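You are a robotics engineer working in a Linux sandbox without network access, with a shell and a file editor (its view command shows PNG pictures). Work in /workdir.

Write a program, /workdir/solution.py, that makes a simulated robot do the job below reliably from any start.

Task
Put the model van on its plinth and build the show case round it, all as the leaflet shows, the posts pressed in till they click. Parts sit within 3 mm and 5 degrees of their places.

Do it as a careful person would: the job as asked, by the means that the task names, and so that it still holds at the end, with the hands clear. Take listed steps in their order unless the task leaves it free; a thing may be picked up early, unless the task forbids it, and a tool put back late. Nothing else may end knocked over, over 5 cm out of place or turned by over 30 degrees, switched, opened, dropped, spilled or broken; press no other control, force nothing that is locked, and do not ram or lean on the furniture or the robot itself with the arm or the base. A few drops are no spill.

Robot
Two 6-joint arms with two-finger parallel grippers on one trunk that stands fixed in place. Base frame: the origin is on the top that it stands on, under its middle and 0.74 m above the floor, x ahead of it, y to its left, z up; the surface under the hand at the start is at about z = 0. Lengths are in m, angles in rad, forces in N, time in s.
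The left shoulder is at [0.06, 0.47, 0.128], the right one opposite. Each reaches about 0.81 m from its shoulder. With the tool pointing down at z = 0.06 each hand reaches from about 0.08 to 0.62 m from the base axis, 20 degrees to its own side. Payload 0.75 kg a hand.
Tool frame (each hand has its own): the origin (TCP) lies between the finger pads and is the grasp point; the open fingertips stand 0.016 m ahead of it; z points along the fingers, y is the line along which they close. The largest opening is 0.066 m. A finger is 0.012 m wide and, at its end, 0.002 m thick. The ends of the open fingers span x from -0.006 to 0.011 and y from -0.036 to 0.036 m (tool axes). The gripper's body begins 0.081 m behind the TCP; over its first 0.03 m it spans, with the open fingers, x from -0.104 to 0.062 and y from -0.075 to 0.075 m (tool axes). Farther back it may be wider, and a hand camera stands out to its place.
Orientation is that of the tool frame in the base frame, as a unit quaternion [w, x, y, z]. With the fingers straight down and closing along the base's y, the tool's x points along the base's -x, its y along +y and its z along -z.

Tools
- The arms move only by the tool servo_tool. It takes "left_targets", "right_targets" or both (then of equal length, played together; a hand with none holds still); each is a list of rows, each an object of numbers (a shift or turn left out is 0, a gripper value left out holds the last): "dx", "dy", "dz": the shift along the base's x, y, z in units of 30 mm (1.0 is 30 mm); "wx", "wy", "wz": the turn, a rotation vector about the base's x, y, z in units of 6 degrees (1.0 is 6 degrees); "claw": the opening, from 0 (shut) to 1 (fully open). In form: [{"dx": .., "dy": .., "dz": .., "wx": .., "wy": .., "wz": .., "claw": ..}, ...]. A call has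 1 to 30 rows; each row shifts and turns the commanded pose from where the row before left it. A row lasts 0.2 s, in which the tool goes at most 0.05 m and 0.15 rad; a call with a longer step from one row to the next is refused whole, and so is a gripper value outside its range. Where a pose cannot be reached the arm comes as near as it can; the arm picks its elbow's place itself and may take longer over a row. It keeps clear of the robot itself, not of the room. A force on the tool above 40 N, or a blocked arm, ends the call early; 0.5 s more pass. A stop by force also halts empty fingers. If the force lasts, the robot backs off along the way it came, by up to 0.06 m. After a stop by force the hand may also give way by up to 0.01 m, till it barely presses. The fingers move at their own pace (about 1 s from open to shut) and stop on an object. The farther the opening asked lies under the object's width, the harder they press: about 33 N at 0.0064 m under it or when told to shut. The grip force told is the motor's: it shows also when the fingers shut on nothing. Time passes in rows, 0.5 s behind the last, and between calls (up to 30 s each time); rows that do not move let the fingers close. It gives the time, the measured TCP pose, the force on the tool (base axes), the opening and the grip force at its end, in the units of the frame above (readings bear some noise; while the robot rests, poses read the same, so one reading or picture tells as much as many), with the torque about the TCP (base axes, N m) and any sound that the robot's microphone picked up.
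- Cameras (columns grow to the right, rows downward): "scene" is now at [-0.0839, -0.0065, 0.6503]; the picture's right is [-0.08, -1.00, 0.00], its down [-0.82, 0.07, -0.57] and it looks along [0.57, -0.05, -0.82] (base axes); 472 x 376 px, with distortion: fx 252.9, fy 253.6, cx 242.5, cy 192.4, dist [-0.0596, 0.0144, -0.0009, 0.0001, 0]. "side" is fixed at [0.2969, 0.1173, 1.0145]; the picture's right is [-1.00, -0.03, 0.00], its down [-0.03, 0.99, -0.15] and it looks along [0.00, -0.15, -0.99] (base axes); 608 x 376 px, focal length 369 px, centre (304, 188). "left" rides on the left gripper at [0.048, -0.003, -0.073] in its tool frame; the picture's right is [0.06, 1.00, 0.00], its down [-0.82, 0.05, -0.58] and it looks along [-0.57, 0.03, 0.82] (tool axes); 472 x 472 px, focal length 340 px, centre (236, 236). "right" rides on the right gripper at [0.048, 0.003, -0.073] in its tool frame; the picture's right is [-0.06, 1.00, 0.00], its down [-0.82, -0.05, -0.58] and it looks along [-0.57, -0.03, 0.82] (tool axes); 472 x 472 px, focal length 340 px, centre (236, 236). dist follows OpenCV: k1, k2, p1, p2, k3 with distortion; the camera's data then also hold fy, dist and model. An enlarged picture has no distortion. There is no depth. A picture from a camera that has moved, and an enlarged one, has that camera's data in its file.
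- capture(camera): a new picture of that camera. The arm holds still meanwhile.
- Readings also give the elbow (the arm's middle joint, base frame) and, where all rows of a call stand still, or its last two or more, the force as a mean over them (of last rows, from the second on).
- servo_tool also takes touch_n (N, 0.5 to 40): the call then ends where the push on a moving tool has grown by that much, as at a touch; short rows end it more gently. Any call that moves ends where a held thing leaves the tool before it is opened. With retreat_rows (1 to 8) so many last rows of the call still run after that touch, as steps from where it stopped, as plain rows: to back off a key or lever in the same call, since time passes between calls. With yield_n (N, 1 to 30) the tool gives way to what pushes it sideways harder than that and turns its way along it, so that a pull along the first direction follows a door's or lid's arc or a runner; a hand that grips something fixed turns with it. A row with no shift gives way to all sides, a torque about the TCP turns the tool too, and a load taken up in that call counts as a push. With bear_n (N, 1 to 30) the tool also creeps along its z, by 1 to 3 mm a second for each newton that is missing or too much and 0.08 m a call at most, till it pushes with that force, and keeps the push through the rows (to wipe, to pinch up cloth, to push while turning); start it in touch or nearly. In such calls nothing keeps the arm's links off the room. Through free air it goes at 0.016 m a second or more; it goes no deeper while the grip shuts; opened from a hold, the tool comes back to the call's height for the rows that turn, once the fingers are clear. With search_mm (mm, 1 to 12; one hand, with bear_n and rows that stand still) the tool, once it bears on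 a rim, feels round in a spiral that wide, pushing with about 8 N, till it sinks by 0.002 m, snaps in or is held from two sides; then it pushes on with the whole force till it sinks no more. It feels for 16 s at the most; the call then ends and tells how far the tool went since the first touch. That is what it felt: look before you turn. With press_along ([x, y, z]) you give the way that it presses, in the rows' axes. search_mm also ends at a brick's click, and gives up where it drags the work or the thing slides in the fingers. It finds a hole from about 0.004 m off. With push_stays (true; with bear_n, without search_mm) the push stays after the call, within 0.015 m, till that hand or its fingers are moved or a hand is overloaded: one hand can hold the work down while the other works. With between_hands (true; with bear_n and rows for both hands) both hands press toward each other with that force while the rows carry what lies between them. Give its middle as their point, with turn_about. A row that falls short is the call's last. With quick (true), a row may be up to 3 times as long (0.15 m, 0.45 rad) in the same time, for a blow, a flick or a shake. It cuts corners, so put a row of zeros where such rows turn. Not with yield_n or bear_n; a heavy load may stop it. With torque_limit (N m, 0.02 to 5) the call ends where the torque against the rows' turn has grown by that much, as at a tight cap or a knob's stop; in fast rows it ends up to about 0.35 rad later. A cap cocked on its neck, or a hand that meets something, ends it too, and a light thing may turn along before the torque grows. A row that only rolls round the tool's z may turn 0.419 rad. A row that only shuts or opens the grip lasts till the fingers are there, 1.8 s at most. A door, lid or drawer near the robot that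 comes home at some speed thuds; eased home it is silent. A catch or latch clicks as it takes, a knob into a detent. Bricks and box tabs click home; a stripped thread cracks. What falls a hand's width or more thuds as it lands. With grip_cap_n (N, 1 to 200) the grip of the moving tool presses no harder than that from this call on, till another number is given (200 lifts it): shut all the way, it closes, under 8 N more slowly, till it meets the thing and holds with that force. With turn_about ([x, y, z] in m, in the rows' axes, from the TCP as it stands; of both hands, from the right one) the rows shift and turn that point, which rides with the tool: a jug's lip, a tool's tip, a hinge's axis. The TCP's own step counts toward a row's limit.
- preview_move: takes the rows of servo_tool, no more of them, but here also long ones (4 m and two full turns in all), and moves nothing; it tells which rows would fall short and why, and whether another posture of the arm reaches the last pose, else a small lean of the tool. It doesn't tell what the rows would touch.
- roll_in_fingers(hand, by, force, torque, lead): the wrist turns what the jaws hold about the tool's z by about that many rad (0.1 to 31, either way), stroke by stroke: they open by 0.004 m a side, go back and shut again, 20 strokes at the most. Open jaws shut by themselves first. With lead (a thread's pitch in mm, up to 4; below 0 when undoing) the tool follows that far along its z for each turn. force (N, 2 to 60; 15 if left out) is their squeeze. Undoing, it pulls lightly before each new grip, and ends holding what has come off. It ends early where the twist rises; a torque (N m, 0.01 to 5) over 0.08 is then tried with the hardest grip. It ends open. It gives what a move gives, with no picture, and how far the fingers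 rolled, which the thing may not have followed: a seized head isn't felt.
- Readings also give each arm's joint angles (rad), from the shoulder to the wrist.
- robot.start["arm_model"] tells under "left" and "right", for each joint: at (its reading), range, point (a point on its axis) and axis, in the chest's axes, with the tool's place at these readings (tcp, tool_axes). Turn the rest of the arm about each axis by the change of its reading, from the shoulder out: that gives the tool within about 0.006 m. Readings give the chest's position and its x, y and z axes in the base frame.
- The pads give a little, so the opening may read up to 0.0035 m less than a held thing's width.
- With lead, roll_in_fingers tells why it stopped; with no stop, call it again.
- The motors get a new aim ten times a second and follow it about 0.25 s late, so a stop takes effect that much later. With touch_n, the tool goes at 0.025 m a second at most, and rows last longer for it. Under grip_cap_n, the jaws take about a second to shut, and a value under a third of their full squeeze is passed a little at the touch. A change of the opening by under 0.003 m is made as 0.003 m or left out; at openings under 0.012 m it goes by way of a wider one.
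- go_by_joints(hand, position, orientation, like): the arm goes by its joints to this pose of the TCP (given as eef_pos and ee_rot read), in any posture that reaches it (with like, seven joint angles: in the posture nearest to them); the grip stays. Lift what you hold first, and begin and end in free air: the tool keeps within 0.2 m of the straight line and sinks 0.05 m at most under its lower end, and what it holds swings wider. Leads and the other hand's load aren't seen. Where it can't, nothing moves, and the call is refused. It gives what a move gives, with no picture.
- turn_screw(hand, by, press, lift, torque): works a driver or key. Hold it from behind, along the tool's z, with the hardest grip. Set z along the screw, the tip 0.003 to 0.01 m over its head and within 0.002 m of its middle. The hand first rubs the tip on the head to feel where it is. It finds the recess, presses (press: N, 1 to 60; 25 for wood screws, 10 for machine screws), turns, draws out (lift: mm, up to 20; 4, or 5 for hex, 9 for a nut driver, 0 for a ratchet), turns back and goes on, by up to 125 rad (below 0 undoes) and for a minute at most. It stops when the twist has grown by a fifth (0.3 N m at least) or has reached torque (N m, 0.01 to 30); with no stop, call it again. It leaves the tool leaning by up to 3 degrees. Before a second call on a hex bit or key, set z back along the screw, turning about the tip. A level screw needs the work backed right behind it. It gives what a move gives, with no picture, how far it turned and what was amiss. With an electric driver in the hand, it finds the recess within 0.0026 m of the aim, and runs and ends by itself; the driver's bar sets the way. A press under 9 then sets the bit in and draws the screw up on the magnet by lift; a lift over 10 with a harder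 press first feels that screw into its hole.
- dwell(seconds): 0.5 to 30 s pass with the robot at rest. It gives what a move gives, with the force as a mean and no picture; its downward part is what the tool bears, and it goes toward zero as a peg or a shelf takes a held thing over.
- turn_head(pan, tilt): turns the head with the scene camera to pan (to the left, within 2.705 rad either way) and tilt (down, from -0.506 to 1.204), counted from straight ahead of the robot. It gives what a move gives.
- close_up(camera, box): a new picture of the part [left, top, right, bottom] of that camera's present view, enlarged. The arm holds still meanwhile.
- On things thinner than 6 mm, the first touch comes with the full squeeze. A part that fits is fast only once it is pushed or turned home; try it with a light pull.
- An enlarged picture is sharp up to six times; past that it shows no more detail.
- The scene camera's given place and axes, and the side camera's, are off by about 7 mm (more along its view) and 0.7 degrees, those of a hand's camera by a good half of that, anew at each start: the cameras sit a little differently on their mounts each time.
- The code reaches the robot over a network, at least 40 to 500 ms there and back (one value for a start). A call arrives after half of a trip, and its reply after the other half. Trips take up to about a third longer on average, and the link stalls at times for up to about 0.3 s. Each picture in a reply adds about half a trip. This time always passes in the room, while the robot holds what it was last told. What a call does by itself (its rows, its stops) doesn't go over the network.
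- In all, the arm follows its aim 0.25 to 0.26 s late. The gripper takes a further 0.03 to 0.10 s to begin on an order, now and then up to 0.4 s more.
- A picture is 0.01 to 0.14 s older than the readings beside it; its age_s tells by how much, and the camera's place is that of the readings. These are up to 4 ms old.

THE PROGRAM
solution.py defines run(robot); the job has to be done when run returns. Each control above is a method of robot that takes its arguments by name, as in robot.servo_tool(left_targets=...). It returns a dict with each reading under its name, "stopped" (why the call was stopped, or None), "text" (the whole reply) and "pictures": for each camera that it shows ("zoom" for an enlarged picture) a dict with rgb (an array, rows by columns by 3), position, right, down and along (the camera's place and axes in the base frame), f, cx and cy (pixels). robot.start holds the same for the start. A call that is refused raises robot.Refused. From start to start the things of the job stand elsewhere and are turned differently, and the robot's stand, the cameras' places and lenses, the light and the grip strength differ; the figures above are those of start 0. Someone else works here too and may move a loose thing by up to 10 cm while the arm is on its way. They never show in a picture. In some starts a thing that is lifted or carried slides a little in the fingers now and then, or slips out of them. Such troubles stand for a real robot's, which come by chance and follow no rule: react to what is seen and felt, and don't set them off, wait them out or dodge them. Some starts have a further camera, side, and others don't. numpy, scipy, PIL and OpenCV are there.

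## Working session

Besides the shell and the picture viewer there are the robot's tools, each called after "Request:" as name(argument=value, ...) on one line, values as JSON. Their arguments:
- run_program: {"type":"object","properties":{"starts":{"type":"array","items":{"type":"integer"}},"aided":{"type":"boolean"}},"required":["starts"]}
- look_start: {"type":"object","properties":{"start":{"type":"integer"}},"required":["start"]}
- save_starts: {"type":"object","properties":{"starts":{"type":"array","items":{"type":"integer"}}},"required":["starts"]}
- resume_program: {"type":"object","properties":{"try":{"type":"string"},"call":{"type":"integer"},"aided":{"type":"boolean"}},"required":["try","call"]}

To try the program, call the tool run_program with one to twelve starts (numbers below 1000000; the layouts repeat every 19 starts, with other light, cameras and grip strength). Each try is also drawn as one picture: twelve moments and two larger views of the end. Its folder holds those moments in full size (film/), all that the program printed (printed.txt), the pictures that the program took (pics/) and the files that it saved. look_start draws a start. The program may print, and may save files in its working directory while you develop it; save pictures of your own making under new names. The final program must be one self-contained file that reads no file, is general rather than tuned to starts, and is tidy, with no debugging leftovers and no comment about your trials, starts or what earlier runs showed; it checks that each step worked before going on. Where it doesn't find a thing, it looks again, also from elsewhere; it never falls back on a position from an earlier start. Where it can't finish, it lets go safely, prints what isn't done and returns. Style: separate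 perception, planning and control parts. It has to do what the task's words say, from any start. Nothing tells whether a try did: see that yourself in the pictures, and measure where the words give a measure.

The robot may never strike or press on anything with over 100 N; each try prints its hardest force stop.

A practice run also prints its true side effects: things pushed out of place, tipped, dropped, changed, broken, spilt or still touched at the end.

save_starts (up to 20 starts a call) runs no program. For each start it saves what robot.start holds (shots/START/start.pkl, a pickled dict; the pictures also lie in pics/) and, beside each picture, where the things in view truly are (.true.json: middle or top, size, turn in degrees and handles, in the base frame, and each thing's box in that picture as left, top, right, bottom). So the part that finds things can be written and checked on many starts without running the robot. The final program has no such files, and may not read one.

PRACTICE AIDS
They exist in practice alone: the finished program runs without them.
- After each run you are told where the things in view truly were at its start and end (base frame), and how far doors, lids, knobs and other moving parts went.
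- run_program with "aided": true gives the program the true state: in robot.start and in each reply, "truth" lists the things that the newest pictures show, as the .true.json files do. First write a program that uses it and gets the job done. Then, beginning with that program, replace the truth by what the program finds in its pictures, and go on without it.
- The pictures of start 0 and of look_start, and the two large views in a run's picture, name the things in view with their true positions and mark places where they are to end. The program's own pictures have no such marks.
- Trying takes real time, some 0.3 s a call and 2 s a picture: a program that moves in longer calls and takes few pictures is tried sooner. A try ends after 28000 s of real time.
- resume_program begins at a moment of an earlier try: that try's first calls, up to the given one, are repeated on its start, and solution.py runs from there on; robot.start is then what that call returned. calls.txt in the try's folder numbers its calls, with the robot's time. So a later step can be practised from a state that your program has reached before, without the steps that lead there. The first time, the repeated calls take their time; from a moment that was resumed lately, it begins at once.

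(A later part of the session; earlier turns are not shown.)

```bash
cd /workdir && cat src/c_track.py
```

```text
# ======================================================================================
# Perception: fitting the models to pictures
# ======================================================================================

class View:
    """A picture without distortion, and the frame of the camera that took it."""

    def __init__(self, picture, camera):
        self.rgb = picture["rgb"].astype(np.float32)
        self.f = float(picture["f"])
        self.centre = np.array([picture["cx"], picture["cy"]], float) - 0.5
        self.size = np.array(self.rgb.shape[1::-1])
        self.camera = camera

    def pixels(self, points):
        return points[..., :2] / points[..., 2:] * self.f + self.centre

    def project(self, points):
        return self.pixels(apply(inverse(self.camera.T), points))

    def mask(self, blocks, grown=0):
        """Which pixels the blocks cover."""
        mask = np.zeros(self.size[::-1], np.uint8)
        for corners in blocks:
            seen = apply(inverse(self.camera.T), corners)
            if seen[:, 2].max() > 20 * MM:
                seen[:, 2] = seen[:, 2].clip(20 * MM)
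                cv2.fillConvexPoly(mask, cv2.convexHull(np.rint(self.pixels(seen)).astype(np.int32)), 1)
        return cv2.dilate(mask, np.ones((2 * grown + 1,) * 2)) > 0

    def rays(self, pixels):
        return np.c_[(pixels - self.centre) / self.f, np.ones(len(pixels))]

    def shows(self, pixels, margin=0):
        return ((pixels >= margin) & (pixels <= self.size - 1 - margin)).all(-1)

    def colours(self, pixels):
        grid = pixels.astype(np.float32).reshape(len(pixels), -1, 2)
        found = cv2.remap(self.rgb, grid[..., 0], grid[..., 1], cv2.INTER_LINEAR, borderMode=cv2.BORDER_REPLICATE)
        return found.reshape(pixels.shape[:-1] + (3,))


def stated_camera(picture):
    axes = np.array([picture["right"], picture["down"], picture["along"]], float).T
    return pose(picture["position"], nearest_rotation(axes))


def cast(view, bodies, pixels):
    """For each pixel, of the nearest modelled surface: depth, body's index, material and how squarely it's seen."""
    rays = view.rays(pixels)
    depth, owner, material = np.full(len(rays), np.inf), np.full(len(rays), -1), np.zeros(len(rays), int)
    facing, to_camera = np.ones(len(rays)), inverse(view.camera.T)
    for index, body in enumerate(bodies):
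        T = to_camera @ body.T
        origin, local = inverse(T)[:3, 3], rays @ T[:3, :3]
        for solid in body.shape.solids:
            corners = apply(T, solid.corners)
            if corners[:, 2].max() < 5 * MM:
                continue
            chosen = np.arange(len(rays))
            if corners[:, 2].min() > 2 * MM:
                outline = view.pixels(corners)
                chosen = np.flatnonzero(((pixels >= outline.min(0)) & (pixels <= outline.max(0))).all(1))
            if not len(chosen):
                continue
            slope = local[chosen] @ solid.normals.T
            reach = (solid.offsets - solid.normals @ origin) / np.where(np.abs(slope) < 1e-12, 1e-12, slope)
            entering = np.where(slope < 0, reach, -np.inf)
            near, far = entering.max(1), np.where(slope < 0, np.inf, reach).min(1)
            hit = (near < far) & (near > 0) & (near < depth[chosen])
            chosen = chosen[hit]
            depth[chosen], owner[chosen] = near[hit], index
            face = entering[hit].argmax(1)
            material[chosen] = np.where(solid.normals[face] @ body.T[2, :3] > 0.5, *solid.materials)
            facing[chosen] = -slope[hit, face]
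    return depth, owner, material, facing


class Edges:
    """Points on the visible model edges of some bodies in one view, with the contrast across each."""

    def __init__(self, view, bodies, wanted, spacing=5.0, band=2.0):
        self.view, self.bodies = view, bodies
        parts = [self.sample(index, spacing) for index, body in enumerate(bodies) if body in wanted]
        self.body, self.line, self.point, self.direction = (np.concatenate(column) for column in zip(*parts))
        self.project()
        if not len(self.body):
            self.contrast, self.weight = np.zeros((0, 3)), np.zeros(0)
            return
        sides = np.array([-band, -0.05, 0.05, band])
        probes = self.pixel[:, None] + sides[:, None] * self.normal[:, None]
        depth, owner, material, facing = (a.reshape(-1, 4) for a in cast(view, bodies, probes.reshape(-1, 2)))
        own = (owner[:, 1:3] == self.body[:, None]) & (np.abs(depth[:, 1:3] - self.seen[:, 2:]) < 1.5 * MM)
        open_view = depth[:, 1:3].min(1) > self.seen[:, 2] - 1.5 * MM
        trust = EDGE_TRUST[material[:, 1], material[:, 2]]
        clean = (material[:, 0] == material[:, 1]) & (material[:, 3] == material[:, 2])
        self.contrast, self.weight = CONTRAST[material[:, 1], material[:, 2]], trust
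        mirroring = (np.isin(material, (MATERIAL["post"], MATERIAL["frame side"])) & (facing < 0.2)).any(1)
        self.keep(own.any(1) & open_view & clean & ~mirroring & (trust > 0))

    def sample(self, index, spacing):
        body = self.bodies[index]
        lines = body.shape.lines
        ends = apply(inverse(self.view.camera.T) @ body.T, lines)
        depth = np.maximum(ends[..., 2], 15 * MM)
        length = np.linalg.norm(np.diff(ends[..., :2] / depth[..., None], axis=1)[:, 0], axis=1) * self.view.f
        count = np.where(ends[..., 2].max(1) > 15 * MM, np.minimum(np.round(length / spacing), 400), 0).astype(int)
        line = np.repeat(np.arange(len(lines)), count)
        share = (np.arange(len(line)) - np.repeat(np.cumsum(count) - count, count) + 0.5) / count[line]
        share = share * depth[line, 0] / (share * depth[line, 0] + (1 - share) * depth[line, 1])
        seen = ends[line, 0] + share[:, None] * (ends[line, 1] - ends[line, 0])
        inside = seen[:, 2] > 15 * MM
        inside[inside] = self.view.shows(self.view.pixels(seen[inside]), 4)
        line, share = line[inside], share[inside]
        span = lines[line, 1] - lines[line, 0]
        return (np.full(len(line), index), line + 1000 * index, lines[line, 0] + share[:, None] * span,
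                span / np.linalg.norm(span, axis=1)[:, None])

    def keep(self, chosen):
        for name, value in list(vars(self).items()):
            if isinstance(value, np.ndarray):
                setattr(self, name, value[chosen])

    def project(self):
        poses = np.array([body.T for body in self.bodies])[self.body]
        camera = self.view.camera.T
        self.world = np.einsum("nij,nj->ni", poses[:, :3, :3], self.point) + poses[:, :3, 3]
        self.seen = (self.world - camera[:3, 3]) @ camera[:3, :3]
        self.pixel = self.view.pixels(self.seen)
        along = np.einsum("nij,nj->ni", poses[:, :3, :3], self.direction) @ camera[:3, :3]
        tangent = along[:, :2] - self.seen[:, :2] * along[:, 2:] / self.seen[:, 2:]
        tangent /= np.linalg.norm(tangent, axis=1)[:, None] + 1e-12
        self.normal = np.c_[-tangent[:, 1], tangent[:, 0]]

    def slopes(self, free):
        """How far each point moves across its edge, in pixels, for a step of each free frame."""
        depth = self.seen[:, 2:]
        pull = np.c_[self.normal, -(self.normal * self.seen[:, :2]).sum(1) / depth[:, 0]] * self.view.f / depth
        pull = pull @ self.view.camera.T[:3, :3].T
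        slopes = np.zeros((len(pull), 6 * len(free)))
        for k, frame in enumerate(free):
            moves = np.array([body.rides_on(frame) for body in self.bodies], float)[self.body]
            moves -= self.view.camera.rides_on(frame)
            slopes[:, 6 * k:6 * k + 6] = moves[:, None] * np.c_[pull, np.cross(self.world - frame.T[:3, 3], pull)]
        return slopes

    def scan(self, reach):
        """Reads the picture across each edge: the expected contrast's strength, by offset."""
        step = 0.5 if reach < 12 else 1.0
        self.offsets = tuple(np.arange(-np.ceil(reach) - 2, np.ceil(reach) + 2.01, step))
        self.anchor = self.pixel.copy()
        if not len(self.body):
            self.strength = self.rise = np.zeros((0, len(self.offsets)))
            return
        tangent = np.c_[self.normal[:, 1], -self.normal[:, 0]]
        grid = (self.pixel[:, None, None] + np.array(self.offsets)[:, None, None] * self.normal[:, None, None]
                + np.arange(-1.5, 2)[:, None] * tangent[:, None, None])
        colours = self.view.colours(grid).mean(2)
        self.rise = gaussian_filter1d(np.einsum("nsc,nc->ns", colours, self.contrast), 0.8 / step, order=1) / step
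        level = gaussian_filter1d(colours.mean(2), 2.0 / step) + 20
        self.strength = np.where(self.view.shows(grid[:, :, 1], 1), self.rise / level, 0)

    def support(self):
        """Each offset's vote for being the edge, between 0 and 1."""
        return np.clip((self.strength - FAINT_EDGE) / (CLEAR_EDGE - FAINT_EDGE), 0, 1) ** 0.5 * (
            self.strength / (maximum_filter1d(self.strength, 7, axis=1) + 1e-9)).clip(0, 1) ** 2

    def match(self, reach):
        """Picks for each point the likeliest edge within reach pixels, to a fraction of a pixel."""
        self.scan(reach)
        offsets, rise = np.array(self.offsets), self.rise
        peak = np.zeros(rise.shape, bool)
        peak[:, 1:-1] = (rise[:, 1:-1] >= rise[:, :-2]) & (rise[:, 1:-1] > rise[:, 2:])
        merit = np.where(peak & (np.abs(offsets) <= reach), self.strength, 0) * np.exp(-(offsets / reach) ** 2)
        best, rows = np.clip(merit.argmax(1), 1, len(offsets) - 2), np.arange(len(rise))
        left, mid, right = (rise[rows, best + k] for k in (-1, 0, 1))
        self.target = offsets[best] + (offsets[1] - offsets[0]) * np.clip(
            0.5 * (right - left) / (2 * mid - left - right + 1e-9), -1, 1)
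        strength = np.where(merit.max(1, initial=0) > 0, self.strength[rows, best], 0)
        self.quality = np.clip((strength - FAINT_EDGE) / (CLEAR_EDGE - FAINT_EDGE), 0, 1)

    def misses(self):
        return self.target - ((self.pixel - self.anchor) * self.normal).sum(1)

    def line_counts(self):
        _, line, count = np.unique(self.line, return_inverse=True, return_counts=True)
        return count[line]

    def agreement(self):
        """The weight of the points that lie on an edge of the picture, that of all, and their number."""
        weight = self.weight / np.sqrt(self.line_counts() + 3)
        tolerance = 1.0 + 0.2 * MM * self.view.f / self.seen[:, 2]
        return weight @ ((self.quality > 0.1) & (np.abs(self.misses()) < tolerance)), weight.sum(), self.weight.sum()


FAINT_EDGE, CLEAR_EDGE = 0.012, 0.06
CHANCE = np.random.default_rng(0)


class Belief:
    """What is known of a frame's pose before a fit: it lies at mean in the frame anchor (or the world)."""

    def __init__(self, frame, deviation, anchor=None, mean=None, axes=None):
        self.frame, self.anchor = frame, anchor
        self.mean = inverse(self.origin()) @ frame.T if mean is None else mean
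        deviation = np.asarray(deviation, float)
        self.root = np.diag(1 / deviation) if deviation.ndim == 1 else np.linalg.inv(np.linalg.cholesky(deviation))
        if axes is not None:
            self.root = self.root @ np.kron(np.eye(2), axes.T)

    def origin(self):
        return np.eye(4) if self.anchor is None else self.anchor.T

    def rows(self, free):
        origin = self.origin()
        root = self.root @ np.kron(np.eye(2), origin[:3, :3].T)
        slopes = np.zeros((6, 6 * len(free)))
        for k, frame in enumerate(free):
            moves = float(self.frame.rides_on(frame)) - float(self.anchor is not None and self.anchor.rides_on(frame))
            block = np.eye(6)
            block[:3, 3:] = -cross_matrix(self.frame.T[:3, 3] - frame.T[:3, 3])
            slopes[:, 6 * k:6 * k + 6] = moves * block
        return root @ slopes, root @ gap(origin @ self.mean, self.frame.T)


class Fit:
    """Moves the frames that the beliefs name until the bodies' edges lie on those of the views."""

    def __init__(self, views, bodies, wanted, beliefs):
        self.views, self.bodies, self.wanted, self.beliefs = views, bodies, wanted, beliefs
        self.free = list(dict.fromkeys(belief.frame for belief in beliefs))
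        self.edges, self.covariance = [], None

    def prior(self):
        slopes, misses = zip(*(belief.rows(self.free) for belief in self.beliefs))
        return np.vstack(slopes), np.concatenate(misses)

    def step(self, step):
        for k, frame in enumerate(self.free):
            frame.T = nudged(frame.T, step[6 * k:6 * k + 6])

    def search(self, scales=(1.0, 1.0, 0.4)):
        """Votes over the whole range that the beliefs allow; for starts that are many pixels off."""
        for scale in scales:
            prior, prior_miss = self.prior()
            root = np.linalg.cholesky(np.linalg.inv(prior.T @ prior)) * scale
            tables = []
            for view in self.views:
                edges = Edges(view, self.bodies, self.wanted, spacing=6.0)
                if len(edges.body) > 4:
                    edges.keep(CHANCE.permutation(len(edges.body))[:350])
                    slopes = edges.slopes(self.free) @ root
                    edges.scan(np.clip(3.2 * np.percentile(np.linalg.norm(slopes, axis=1), 80), 12, 90))
                    tables.append((slopes, edges.support(), edges.weight))
            if not tables:
                return self
            widest = max(np.percentile(np.linalg.norm(slopes, axis=1), 70) for slopes, _, _ in tables)
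            crowd, tolerance = CHANCE.standard_normal((2500, len(root))) * 1.1, max(widest / 5, 1.5)
            crowd[0] = 0
            own_axes = np.linalg.solve(root, np.eye(len(root), 3) @ self.free[0].T[:3, :3]).T
            sweeps = np.vstack([np.outer(np.linspace(-4, 4, 81), axis / norm(axis)) for axis in own_axes])
            for _ in range(8):
                score = -1.0 * (((crowd @ (prior @ root).T) - prior_miss) ** 2).sum(1)
                for slopes, support, weight in tables:
                    score += self.votes(crowd @ slopes.T, support, tolerance) @ weight
                best = crowd[np.argsort(-score)[:40]]
                pairs = CHANCE.integers(0, len(best), (3, 900))
                crowd = np.vstack([best, best[0] + sweeps,
                                   best[pairs[0] // 2] + 0.5 * (best[pairs[1]] - best[pairs[2]])
                                   + 0.02 * CHANCE.standard_normal((900, len(root)))])
                tolerance = max(tolerance * 0.7, 1.2)
            self.step(root @ best[0])
        return self

    @staticmethod
    def votes(shifts, support, tolerance):
        table = gaussian_filter1d(maximum_filter1d(support, 2 * int(tolerance) + 1, axis=1), tolerance / 2, axis=1)
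        table -= table.mean(1, keepdims=True)
        table[:, [0, -1]] = 0
        index = np.clip(np.rint(shifts + table.shape[1] // 2), 0, table.shape[1] - 1).astype(int)
        return table[np.arange(len(table)), index]

    def refine(self, reaches=(6, 3, 2)):
        for reach in reaches:
            self.edges = [Edges(view, self.bodies, self.wanted, spacing=4.0) for view in self.views]
            for edges in self.edges:
                edges.match(reach)
            for cut in (reach, 0.6 * reach, 0.4 * reach, 0.4 * reach):
                slopes, misses = self.prior()
                hessian, gradient = slopes.T @ slopes, slopes.T @ misses
                for edges in self.edges:
                    slopes, misses, weight = edges.slopes(self.free), edges.misses(), self.weights(edges, cut)
                    hessian += slopes.T @ (slopes * weight[:, None])
                    gradient += slopes.T @ (misses * weight)
                self.covariance = np.linalg.inv(hessian)
                self.step(self.covariance @ gradient)
                for edges in self.edges:
                    edges.project()
        return self

    @staticmethod
    def weights(edges, cut):
        """Points of one line share that line's error, so together they count for little more than one."""
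        scale = edges.view.f / edges.seen[:, 2]
        weight = edges.weight * edges.quality / (1 + (edges.misses() / (cut * 0.5 + 0.05 * MM * scale)) ** 2) ** 2
        return weight / (0.3 ** 2 + edges.line_counts() * (0.08 ** 2 + (0.04 * MM * scale) ** 2))

    def agreement(self):
        """The share of the model's edges that were found, with short ones counting more, and the number of points."""
        found, total, count = np.sum([edges.agreement() for edges in self.edges], axis=0)
        return float(found / max(total, 1e-9)), float(count)

    def uncertainty(self, frame):
        k = 6 * self.free.index(frame)
        return self.covariance[k:k + 6, k:k + 6]
```

```bash
cd /workdir && sed -n 1,250p src/d_see.py
```

```text
# ======================================================================================
# Perception: finding things, and where the hands truly are
# ======================================================================================

class Trouble(Exception):
    """A step didn't work out as it should."""


class Calibration:
    """Learns from looks how an arm's true hand lies off its readings (a Kalman filter).

    The state: the base's pose, the joints' offsets, their sag, the hand's offset, and the joints' play,
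    which is forgotten as the arm moves on.
    """

    PLAY = 0.15 * DEG

    def __init__(self, kinematics):
        self.kinematics, self.base, self.last = kinematics, pose(), np.zeros(6)
        self.state = np.zeros((5, 6))
        self.covariance = np.diag(np.r_[spread(9 * MM, 0.8 * DEG), [2.5 * DEG] * 6, [1.5 * DEG] * 6,
                                        spread(3 * MM, 0.7 * DEG), [self.PLAY] * 6] ** 2)

    def weight_shares(self, q):
        """Roughly how much of the arm's weight each joint bears."""
        lever = self.kinematics.jacobian(q)[2]
        return lever / np.array([1, 0.6, 0.4, 0.4, 0.4, 1])

    def move_on(self, q):
        kept = np.exp(-np.abs(q - self.last) / 0.25 - np.abs(q - self.last).max() / 0.5)
        fading = np.r_[np.ones(24), kept]
        self.state[4] *= kept
        self.covariance *= np.outer(fading, fading)
        self.covariance[24:, 24:] += np.diag((1.02 - kept ** 2) * self.PLAY ** 2)
        self.last = q

    def offsets(self, q):
        return self.state[1] + self.state[2] * self.weight_shares(q) + self.state[4]

    def origin(self):
        return nudged(self.base, self.state[0])

    def hand(self, q):
        return self.origin() @ self.kinematics.forward(q + self.offsets(q)) @ local_step(self.state[3])

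    def joints(self, hand):
        """The readings at which the hand truly has this pose."""
        true = self.kinematics.solve(inverse(self.origin()) @ hand @ inverse(local_step(self.state[3])))
        return true - self.offsets(true - self.state[1])

    def slopes(self, q):
        origin, hand = self.origin(), self.hand(q)
        by_base = np.eye(6)
        by_base[:3, 3:] = -cross_matrix(hand[:3, 3] - origin[:3, 3])
        by_joints = np.kron(np.eye(2), origin[:3, :3]) @ self.kinematics.jacobian(q + self.offsets(q))
        return np.hstack([by_base, by_joints, by_joints * self.weight_shares(q),
                          np.kron(np.eye(2), hand[:3, :3]), by_joints])

    def doubt(self, q):
        slopes = self.slopes(q)
        return slopes @ self.covariance @ slopes.T + np.diag(spread(0.15 * MM, 0.05 * DEG) ** 2)

    def learn(self, q, hand, uncertainty):
        """Takes in the outcome of a fit that began from doubt(q)."""
        before = self.doubt(q)
        gain = self.covariance @ self.slopes(q).T @ np.linalg.inv(before)
        for _ in range(2):
            self.state += (gain @ gap(hand, self.hand(q))).reshape(5, 6)
        self.covariance -= gain @ (before - uncertainty) @ gain.T


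class Hand(Frame):
    """An arm as the model sees it: the hand's true pose, and all that rides on it."""

    def __init__(self, link, side):
        super().__init__(pose())
        self.link, self.side = link, side
        start = link.robot.start
        self.kinematics = Kinematics(start["arm_model"][side], np.array(start["chest position"]))
        self.calibration = Calibration(self.kinematics)
        self.camera = Frame(inverse(self.read_pose()) @ stated_camera(start["pictures"][side]), self)
        self.fingers = [Body("finger", FINGERS[k], pose(), self) for k in (-1, 1)]
        self.palm = Body("palm", PALM, pose(), self)
        self.links = [Body("arm", shape, pose()) for shape in (UPPER_ARM, FOREARM)]

    def read(self, name):
        return self.link.reading[f"{self.side}_{name}"]

    def read_pose(self):
        return self.link.tools[self.side]

    def joints(self):
        return self.kinematics.solve(self.read_pose())

    def update(self):
        q = self.joints()
        self.T = self.calibration.hand(q)
        for body, T in zip(self.links, self.kinematics.chain(q + self.calibration.offsets(q))):
            body.T = self.calibration.origin() @ T
        for finger, k in zip(self.fingers, (-1, 1)):
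            finger.local = pose((0, k * (self.read("opening") / 2 - 0.07 * MM), 0))
        return self

    def belief(self):
        self.calibration.move_on(self.joints())
        return Belief(self.update(), self.calibration.doubt(self.joints()))

    def holds(self, part):
        width = part.kind.width_in(part.grip)
        return part.parent is self and abs(self.read("opening") - width) < min(4.5 * MM, 0.7 * width)

    def bodies(self):
        return self.fingers + [self.palm] + self.links


def likeness(rgb, material):
    """How like a material each pixel looks, from 0 to 1, in light or shade."""
    difference = np.log(rgb + 15) - np.log(COLOURS[MATERIAL[material]] + 15).astype(np.float32)
    brightness = difference.mean(-1)
    tint = ((difference - brightness[..., None]) ** 2).sum(-1)
    return np.exp(-0.5 * (tint / TINT_SPREAD.get(material, 0.16) ** 2 + (brightness / 0.55) ** 2) ** 2)


TINT_SPREAD = {"teal": 0.4, "brass": 0.5, "walnut": 0.25, "mat": 0.2}
UNLIKE = {"teal": ("leaflet", "plinth"), "cream": ("plinth",)}


def pixel_grid(left, top, width, height):
    return np.stack(np.meshgrid(left + np.arange(width), top + np.arange(height)), -1).reshape(-1, 2).astype(float)


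def point_at_height(view, pixel, z):
    camera = view.camera.T
    ray = camera[:3, :3] @ view.rays(np.array([pixel], float))[0]
    return camera[:3, 3] + ray * (z - camera[2, 3]) / ray[2]


def best_overlay(view, bodies, votes):
    """Slides the picture of the bodies over the votes for each material: the best score and shift in pixels."""
    outline = view.project(np.vstack([body.corners() for body in bodies]))
    corner, size = np.floor(outline.min(0)).astype(int), np.ceil(np.ptp(outline, axis=0)).astype(int) + 1
    reach, step = int(size.max() / 3), max(1, int(size.max() / 90))
    labels = cast(view, bodies, corner + step * pixel_grid(0, 0, *(size // step)))[2].reshape(size[::-1] // step)
    span = (size + 2 * reach) // step
    window = (corner - reach + step * pixel_grid(0, 0, *span)).astype(np.float32).reshape(span[1], span[0], 2)
    scores = sum(cv2.matchTemplate(cv2.remap(vote, window[..., 0], window[..., 1], cv2.INTER_NEAREST),
                                   np.float32(labels == MATERIAL[material]), cv2.TM_CCORR)
                 for material, vote in votes.items())
    _, score, _, best = cv2.minMaxLoc(scores)
    return score * step ** 2, step * np.array(best) - reach


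def overlay_poses(view, body, riders, votes, seed, stances, floor):
    """Each stance of the body, put where its picture best overlays the votes near the seed pixel."""
    found = []
    for rot in stances:
        lowest = (body.shape.bulk @ rot[2]).min()
        middle = rot @ body.shape.middle
        pixel = np.array(seed, float)
        z = floor(point_at_height(view, pixel, MAT_TOP * MM + middle[2] - lowest)) + middle[2] - lowest
        body.T = pose(point_at_height(view, pixel, z) - middle, rot)
        score, shift = best_overlay(view, [body] + riders, votes)
        found.append((score, pose(point_at_height(view, pixel + shift, z) - middle, rot)))
    return found


def slide_over(view, body, riders, seeds, telling=True):
    """Slides and turns the board or the plinth to where the mat's colour in the view speaks for it."""
    mat, level = (2 * likeness(view.rgb, "mat") - 1) * telling, body.corners()[:, 2].min()
    votes = {"mat": mat, "walnut": -mat}
    for step in (10, 5, 1.5):
        stances = [about_z(yaw_of(body.T) + k * step * DEG) for k in range(-3, 4)]
        found = [each for seed in seeds
                 for each in overlay_poses(view, body, riders, votes, seed, stances, lambda point: level)]
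        body.T = max(found, key=lambda guess: guess[0])[1]
        seeds = [view.project(body.middle())]


def stances_of(kind, leans):
    return [about_z(yaw * DEG) @ about_y(lean * DEG) for lean in leans
            for yaw in range(0, 360 // (kind.likeness if lean == 0 else min(kind.likeness, 1 + (lean == 90))), 12)]


def grooves_at(views, T):
    """How plainly the views show grooves at the place of a post's foot, which has none."""
    marks = 0.0
    for view, face in itertools.product(views, twins(POST, T)):
        eye = apply(inverse(face), view.camera.T[:3, 3])
        pixels = view.project(apply(face, block((6.9,), np.linspace(-5, 5, 11), np.linspace(2, 9, 8)) * MM))
        if eye[0] > 0.4 * norm(eye) and view.shows(pixels).all():
            marks += np.log(view.colours(pixels).reshape(11, -1).mean(1) + 5).std()
    return marks


class Observer:
    """Takes the pictures and keeps the bench and the hands true to them."""

    def __init__(self, link, bench, hands):
        self.link, self.bench, self.hands = link, bench, hands
        self.cameras = {"scene": Frame(pose()), **{hand.side: hand.camera for hand in hands}}
        self.wide = {name: View(link.robot.start["pictures"][name], camera) for name, camera in self.cameras.items()}

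    def bodies(self):
        return self.bench.bodies() + [body for hand in self.hands for body in hand.bodies()]

    def picture(self, name, points=None, margin=10 * MM):
        """The camera's whole view, or an enlarged one round some points."""
        wide = self.wide[name]
        low, size = np.zeros(2), wide.size
        if points is not None:
            seen = apply(inverse(wide.camera.T), points)
            pixels = wide.pixels(seen)
            extent = np.ptp(pixels, axis=0) + 2 * margin * wide.f / seen[:, 2].min()
            size = np.ceil(wide.size * np.clip((extent / wide.size).max(), 1 / 6, 1))
            low = np.round(np.clip((pixels.min(0) + pixels.max(0) - size) / 2, 0, wide.size - size))
        return self.link.picture(name, (*low, *(low + size)))

    def view(self, name, points=None, margin=10 * MM):
        return View(self.picture(name, points, margin), self.cameras[name])

    def find_fingers(self, hand):
        """Sets the hand's camera straight by its fingers: they alone are dark both now and at the start."""
        view = View(self.picture(hand.side), Frame(hand.camera.local))
        view.rgb = np.maximum(view.rgb, self.wide[hand.side].rgb).clip(45, 130)
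        fingers = [Body(finger.name, finger.shape, finger.local) for finger in hand.update().fingers]
        stated, best = view.camera.T, GOOD_FIT
        for offset in itertools.product((0, -7 * MM, 7 * MM), (0,), (0, -7 * MM, 7 * MM)):
            view.camera.T = shifted(stated, offset)
            belief = Belief(view.camera, spread(4 * MM, 0.35 * DEG), mean=stated)
            share = Fit([view], fingers, fingers, [belief]).search().refine().agreement()[0]
            if share > best:
                best, hand.camera.local = share, view.camera.T

    def find_board(self):
        """Places the scene camera, and with it the robot, in the board's frame."""
        picture, camera = self.picture("scene"), self.cameras["scene"]
        stated = stated_camera(picture)
        view, board = View(picture, Frame(stated)), Body("board", BOARD, pose())
        seed = cv2.minMaxLoc(cv2.blur(likeness(view.rgb, "mat"), (int(view.f * 0.7), int(view.f * 0.2))))[3]
        slide_over(view, board, [Body("plinth", PLINTH, pose(), board)], [seed])
        stand = Frame(pose())
        camera.parent, camera.local, view.camera = stand, inverse(board.T) @ stated, camera
        beliefs = [Belief(stand, spread(np.array([6, 6, 1]) * MM, np.array([0.1, 0.1, 1.5]) * DEG)),
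                   Belief(camera, spread(7 * MM, 0.7 * DEG), stand)]
        bodies = self.bench.bodies()
        Fit([view], bodies, bodies, beliefs).search().refine()
        views = [self.view("scene", slab(0, y, 130, 120, (0, 60)) * MM) for y in (-240, 240)]
        views.append(self.view("scene", self.bench.plinth.corners()))
```

```bash
cd /workdir && sed -n 250,484p src/d_see.py
```

```text
        views.append(self.view("scene", self.bench.plinth.corners()))
        fit = Fit(views, bodies, bodies, beliefs).refine((8, 5, 3, 2))
        camera.attach(None)
        for hand in self.hands:
            hand.calibration.base = camera.T @ inverse(stated)
            hand.update()
        return fit.agreement()[0] > GOOD_FIT

    def find_leaflet(self):
        """The leaflet stands behind the board; the hands have to keep clear of it."""
        leaflet = Body("leaflet", LEAFLET, pose())
        view = self.view("scene", slab(280, 0, 130, 380, (0, 270)) * MM)
        table = view.mask([slab(260, 0, 100, 380, (0,)) * MM])
        votes = {"paper": np.float32(table * (2 * likeness(self.balanced(view), "paper") - 0.6))}
        seed = view.project(np.array([280, 0, 132]) * MM)
        for _ in range(3):
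            leaflet.T = overlay_poses(view, leaflet, [], votes, seed, [np.eye(3)], lambda point: 0.0)[0][1]
            seed = view.project(leaflet.middle())
        belief = Belief(leaflet, spread(np.array([12, 12, 0.3]) * MM, np.array([0.1, 0.5, 3]) * DEG))
        if Fit([view], self.bodies() + [leaflet], [leaflet], [belief]).search().refine().agreement()[0] > 0.4:
            self.bench.fixtures.append(leaflet)

    def balanced(self, view):
        """The picture's colours, scaled so that the mat has its usual one; glare counts as cream."""
        pixels = 6 * pixel_grid(0, 0, *(view.size // 6))
        pixels = pixels[cast(view, self.bodies(), pixels)[2] == MATERIAL["mat"]]
        if len(pixels) < 30:
            return view.rgb
        scaled = view.rgb * np.float32(COLOURS[MATERIAL["mat"]] / np.median(view.colours(pixels), axis=0))
        return np.where(view.rgb.min(-1, keepdims=True) > 225, np.float32(COLOURS[MATERIAL["cream"]]), scaled)

    def colour_votes(self, part, view):
        """For each of the part's colours, how much each pixel speaks for the part being there."""
        rgb, bench, votes = self.balanced(view), view.mask([slab(10, 0, 270, 450, (0, 50)) * MM]), {}
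        for name in part.kind.colours:
            known = [block for body in self.bodies() for block in body.bulk()
                     if body is not part and body.name not in ("board",) + UNLIKE.get(name, ())]
            free = bench & ~view.mask(known, grown=2)
            votes[name] = np.float32(np.where(free, 1.6 * likeness(rgb, name) - 0.6, -0.1))
        return votes

    def stranger_votes(self, part, view):
        """How much each pixel speaks for a thing that isn't expected there."""
        fixtures = self.bench.fixtures[:2]
        expected = cast(view, fixtures, pixel_grid(0, 0, *view.size))[2].reshape(view.size[::-1])
        known = [block for body in self.bodies() if body not in fixtures + [part] for block in body.bulk()]
        free = view.mask([slab(10, 0, 220, 385, (0, 30)) * MM]) & ~view.mask(known, grown=1)
        colours, votes = np.log(view.rgb + 15), np.full(expected.shape, -0.1, np.float32)
        for material in np.unique(expected[free]):
            inside = free & (cv2.erode(np.uint8(expected == material), np.ones((3, 3))) > 0)
            if inside.any():
                change = colours[inside] - np.median(colours[inside], axis=0)
                size = np.hypot(change.mean(1), 4 * change.std(1))
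                votes[inside] = np.clip((size - 0.25) / 0.1, -1, 1)
        return {"hidden": votes}

    def guesses(self, part, view, leans):
        """Unlike poses in which the part's picture, or without colours its outline, best overlays the votes."""
        if part.kind.colours:
            body, votes = part, self.colour_votes(part, view)
        else:
            body, votes = Body("outline", hidden_shape(*part.shape.bulk / MM), pose()), self.stranger_votes(part, view)
        size = np.ptp(part.shape.bulk, axis=(0, 1)).max() * view.f / norm(view.camera.T[:3, 3])
        signs, found, chosen = cv2.GaussianBlur(next(iter(votes.values())).clip(0), (0, 0), size / 6), [], []
        for _ in range(5):
            seed = cv2.minMaxLoc(signs)[3]
            cv2.circle(signs, seed, int(size / 2), 0, -1)
            found += overlay_poses(view, body, [], votes, seed, stances_of(part.kind, leans), self.bench.floor)
        found.sort(key=lambda guess: -guess[0])
        for score, guess in found:
            if score > 0.4 * found[0][0] and not any(like_poses(part.kind, guess, T, 20 * MM, 25 * DEG) for T in chosen):
                chosen.append(guess)
        return chosen[:10]

    def find(self, kind, name="scene", fallen=False):
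        """Searches one camera's view of the bench for a part that may lie anywhere; a fallen one in any stance."""
        part = Part(kind, pose())
        self.bench.parts.append(part)
        view = self.view(name, slab(10, 0, 200, 420, (0,)) * MM if name == "scene" else None)
        best = (GOOD_FIT, None, None)
        for part.T in self.guesses(part, view, (0,) + kind.leans * fallen):
            views = [self.view(each, part.corners(), 25 * MM) for each, wide in self.wide.items()
                     if each == name or (fallen and wide.shows(wide.project(part.middle())))]
            lean = 12 if fallen else 4
            for deviation in (spread(np.array([5, 5, lean / 2]) * MM, np.array([lean, lean, 7]) * DEG),
                              spread(2 * MM, 3 * DEG)):
                fit = self.fit(views, [part], [Belief(part, deviation)]).search().refine()
            share, count = fit.agreement()
            if share > best[0] and count > 40:
                best = share, part.T, views
                if share > SURE_FIT or not fallen:
                    break
        if best[1] is None:
            self.bench.parts.remove(part)
            return False
        _, part.T, views = best
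        over = part.T @ pose(2 * part.shape.middle * UP, about_y(np.pi))
        if kind is POST and grooves_at(views, over) < grooves_at(views, part.T):
            part.T = over
        return True

    def fit(self, views, wanted, beliefs):
        return Fit(views, self.bodies(), wanted, beliefs)

    def look(self, hands, part=None, scene=False, guesses=()):
        """Measures the hands, a part with them, and with the scene camera the board and the plinth too.

        The first hand's camera takes in all it can. Returns whether the part was seen near its believed place,
        or near one of the guesses.
        """
        self.link.settle()
        for hand in self.hands:
            hand.update()
        board, plinth, beliefs = self.bench.board, self.bench.plinth, []
        focus = plinth.corners() if part is None else np.vstack([part.corners(), part.corners() - (0, 0, 25 * MM)])
        views = [self.view(hand.side, focus if k else None, 22 * MM) for k, hand in enumerate(hands)]
        marks = [body for body in self.bench.bodies() if body is not part and body.rides_on(board)]
        if scene:
            self.track(self.view("scene", board.corners()), board)
            views.append(self.view("scene", np.vstack([focus, plinth.corners()])))
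            beliefs += self.track(views[-1], plinth)
        for view, hand in zip(list(views), hands):
            beliefs.append(hand.belief())
            if not self.locate(view, hand, marks, beliefs[-1]):
                views.remove(view)
        found = self.follow(views, [part], part_belief, part_trials(part, guesses)) if part else []
        if views:
            fit = self.fit(views, marks + [part] * len(found), beliefs + found).refine((3, 2))
            seen_at = part.T if part else None
            for hand in hands:
                hand.calibration.learn(hand.joints(), hand.T, fit.uncertainty(hand))
                hand.update()
            if found:
                part.T = seen_at
        return bool(found)

    def track(self, view, body):
        """Follows the board or the plinth, which slide at a light push."""
        marks = [body] + [part for part in self.bench.parts if part.parent is body and part.kind is POST]
        if Edges(view, self.bodies(), marks).weight.sum() < 40:
            return []
        trials = [(body.T, 1, -0.1), (body.T, 5, -0.08), (body.T, 16, 0.0)]
        beliefs = self.follow([view], marks, sliding_belief, trials)
        if not beliefs:
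            self.relocate(body)
            raise Trouble(f"the {body.name} isn't where it was")
        return beliefs

    def relocate(self, body):
        """Searches for the board or the plinth after it was moved far."""
        view, before, board = self.view("scene"), body.T, self.bench.board
        riders = [other for other in self.bench.bodies() if other is not body and other.rides_on(body)]
        telling = ~view.mask([block for other in self.bodies() if not other.rides_on(board) for block in other.bulk()])
        if body is not board:
            telling &= view.mask(board.bulk())
        seeds = view.project(body.middle() + block((-70, 0, 70), (-70, 0, 70), (0,)) * MM)
        slide_over(view, body, riders, seeds, telling)
        if not self.follow([self.view("scene", body.corners(), 30 * MM)], [body], sliding_belief, [(body.T, 30, 0.2)]):
            body.T = before

    def locate(self, view, hand, marks, belief):
        """Fits a hand to the marks in its camera's view. Rows of like things mislead, so a fair fit isn't enough."""
        expected, best = hand.T, (POOR_FIT, None)
        for leads in (marks, self.bench.fixtures[:2]) * 3:
            hand.T = expected
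            self.fit([view], leads, [belief]).search()
            share, count = self.fit([view], marks, [belief]).refine().agreement()
            if count < 20 or share > (GOOD_FIT if norm(gap(hand.T, expected)[:3]) < 3 * MM else SURE_FIT):
                return True
            best = max(best, (share, hand.T), key=lambda outcome: outcome[0])
        hand.T = expected if best[1] is None else best[1]
        return best[1] is not None

    def follow(self, views, bodies, believe, trials):
        """Fits the first of the bodies from each trial's pose, slack and handicap, while a trial can still win.

        Returns the belief that holds, if any.
        """
        body = bodies[0]
        score, beliefs, best = GOOD_FIT, [], body.T
        for body.T, slack, handicap in trials:
            if score < 0.97 - handicap:
                belief = believe(body, slack)
                fit = self.fit(views, bodies, [belief])
                share, count = (fit.refine((4, 3, 2)) if slack == 1 else fit.search().refine()).agreement()
                if share - handicap > score and count > 15:
                    score, beliefs, best = share - handicap, [belief], body.T
        body.T = best
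        return beliefs


SURE_FIT, GOOD_FIT, POOR_FIT = 0.9, 0.6, 0.45


def sliding_belief(body, slack):
    return Belief(body, slack * spread(np.array([0.2, 0.2, 0.01]) * MM, np.array([0.005, 0.005, 0.06]) * DEG))


def part_belief(part, slack):
    """How far a part may be off: in the fingers it slides and turns in the pads' plane, and little out of it."""
    if not isinstance(part.parent, Hand):
        return Belief(part, slack * spread(0.4 * MM, 0.4 * DEG), part.parent)
    about_pads, little = np.eye(6), max(1, slack / 4)
    about_pads[:3, 3:] = -cross_matrix(part.local[:3, 3])
    root = about_pads * spread(np.array([slack, 0.7 * little, slack]) * 0.4 * MM,
                               np.array([0.8 * little, slack, 1.6 * little]) * 0.5 * DEG)
    return Belief(part, root @ root.T, part.parent, part.between_pads())


def part_trials(part, guesses):
    """Where to look for a part: at the guesses, where it was, and as if it had moved."""
    trials = [(guess, 1, -0.05) for guess in guesses] + [(part.T, 1, 0.0), (part.T, 4, 0.03)]
    if isinstance(part.parent, Hand):
        hand, planned = part.parent.T, inverse(part.grip)
        trials += [(hand @ planned, 3, 0.03), (part.T, 14, 0.06)]
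        trials += [(raised(part.T, -slide * MM), 8, 0.06) for slide in (5, 11)]
        trials += [(raised(hand @ pose(rot=about_y(angle * DEG)) @ planned, -slide * MM), 10, 0.12)
                   for angle, slide in ((0, 18), (15, 4), (-15, 4), (30, 4), (-30, 4))]
    elif part.kind in (VAN, LID):
        trials.append((part.T, 14, 0.06))
    return trials


def twins(kind, T):
    """The poses in which a part of this kind looks the same as in T."""
    return [T @ flat_pose(0, 0, 0, 2 * np.pi * k / kind.likeness) for k in range(kind.likeness)]


def nearest_twin(kind, T, other):
    return max(twins(kind, T), key=lambda twin: np.trace(twin[:3, :3].T @ other[:3, :3]))


def like_poses(kind, first, second, distance, angle):
    step = gap(nearest_twin(kind, first, second), second)
    return norm(step[:3]) < distance and norm(step[3:]) < angle
```

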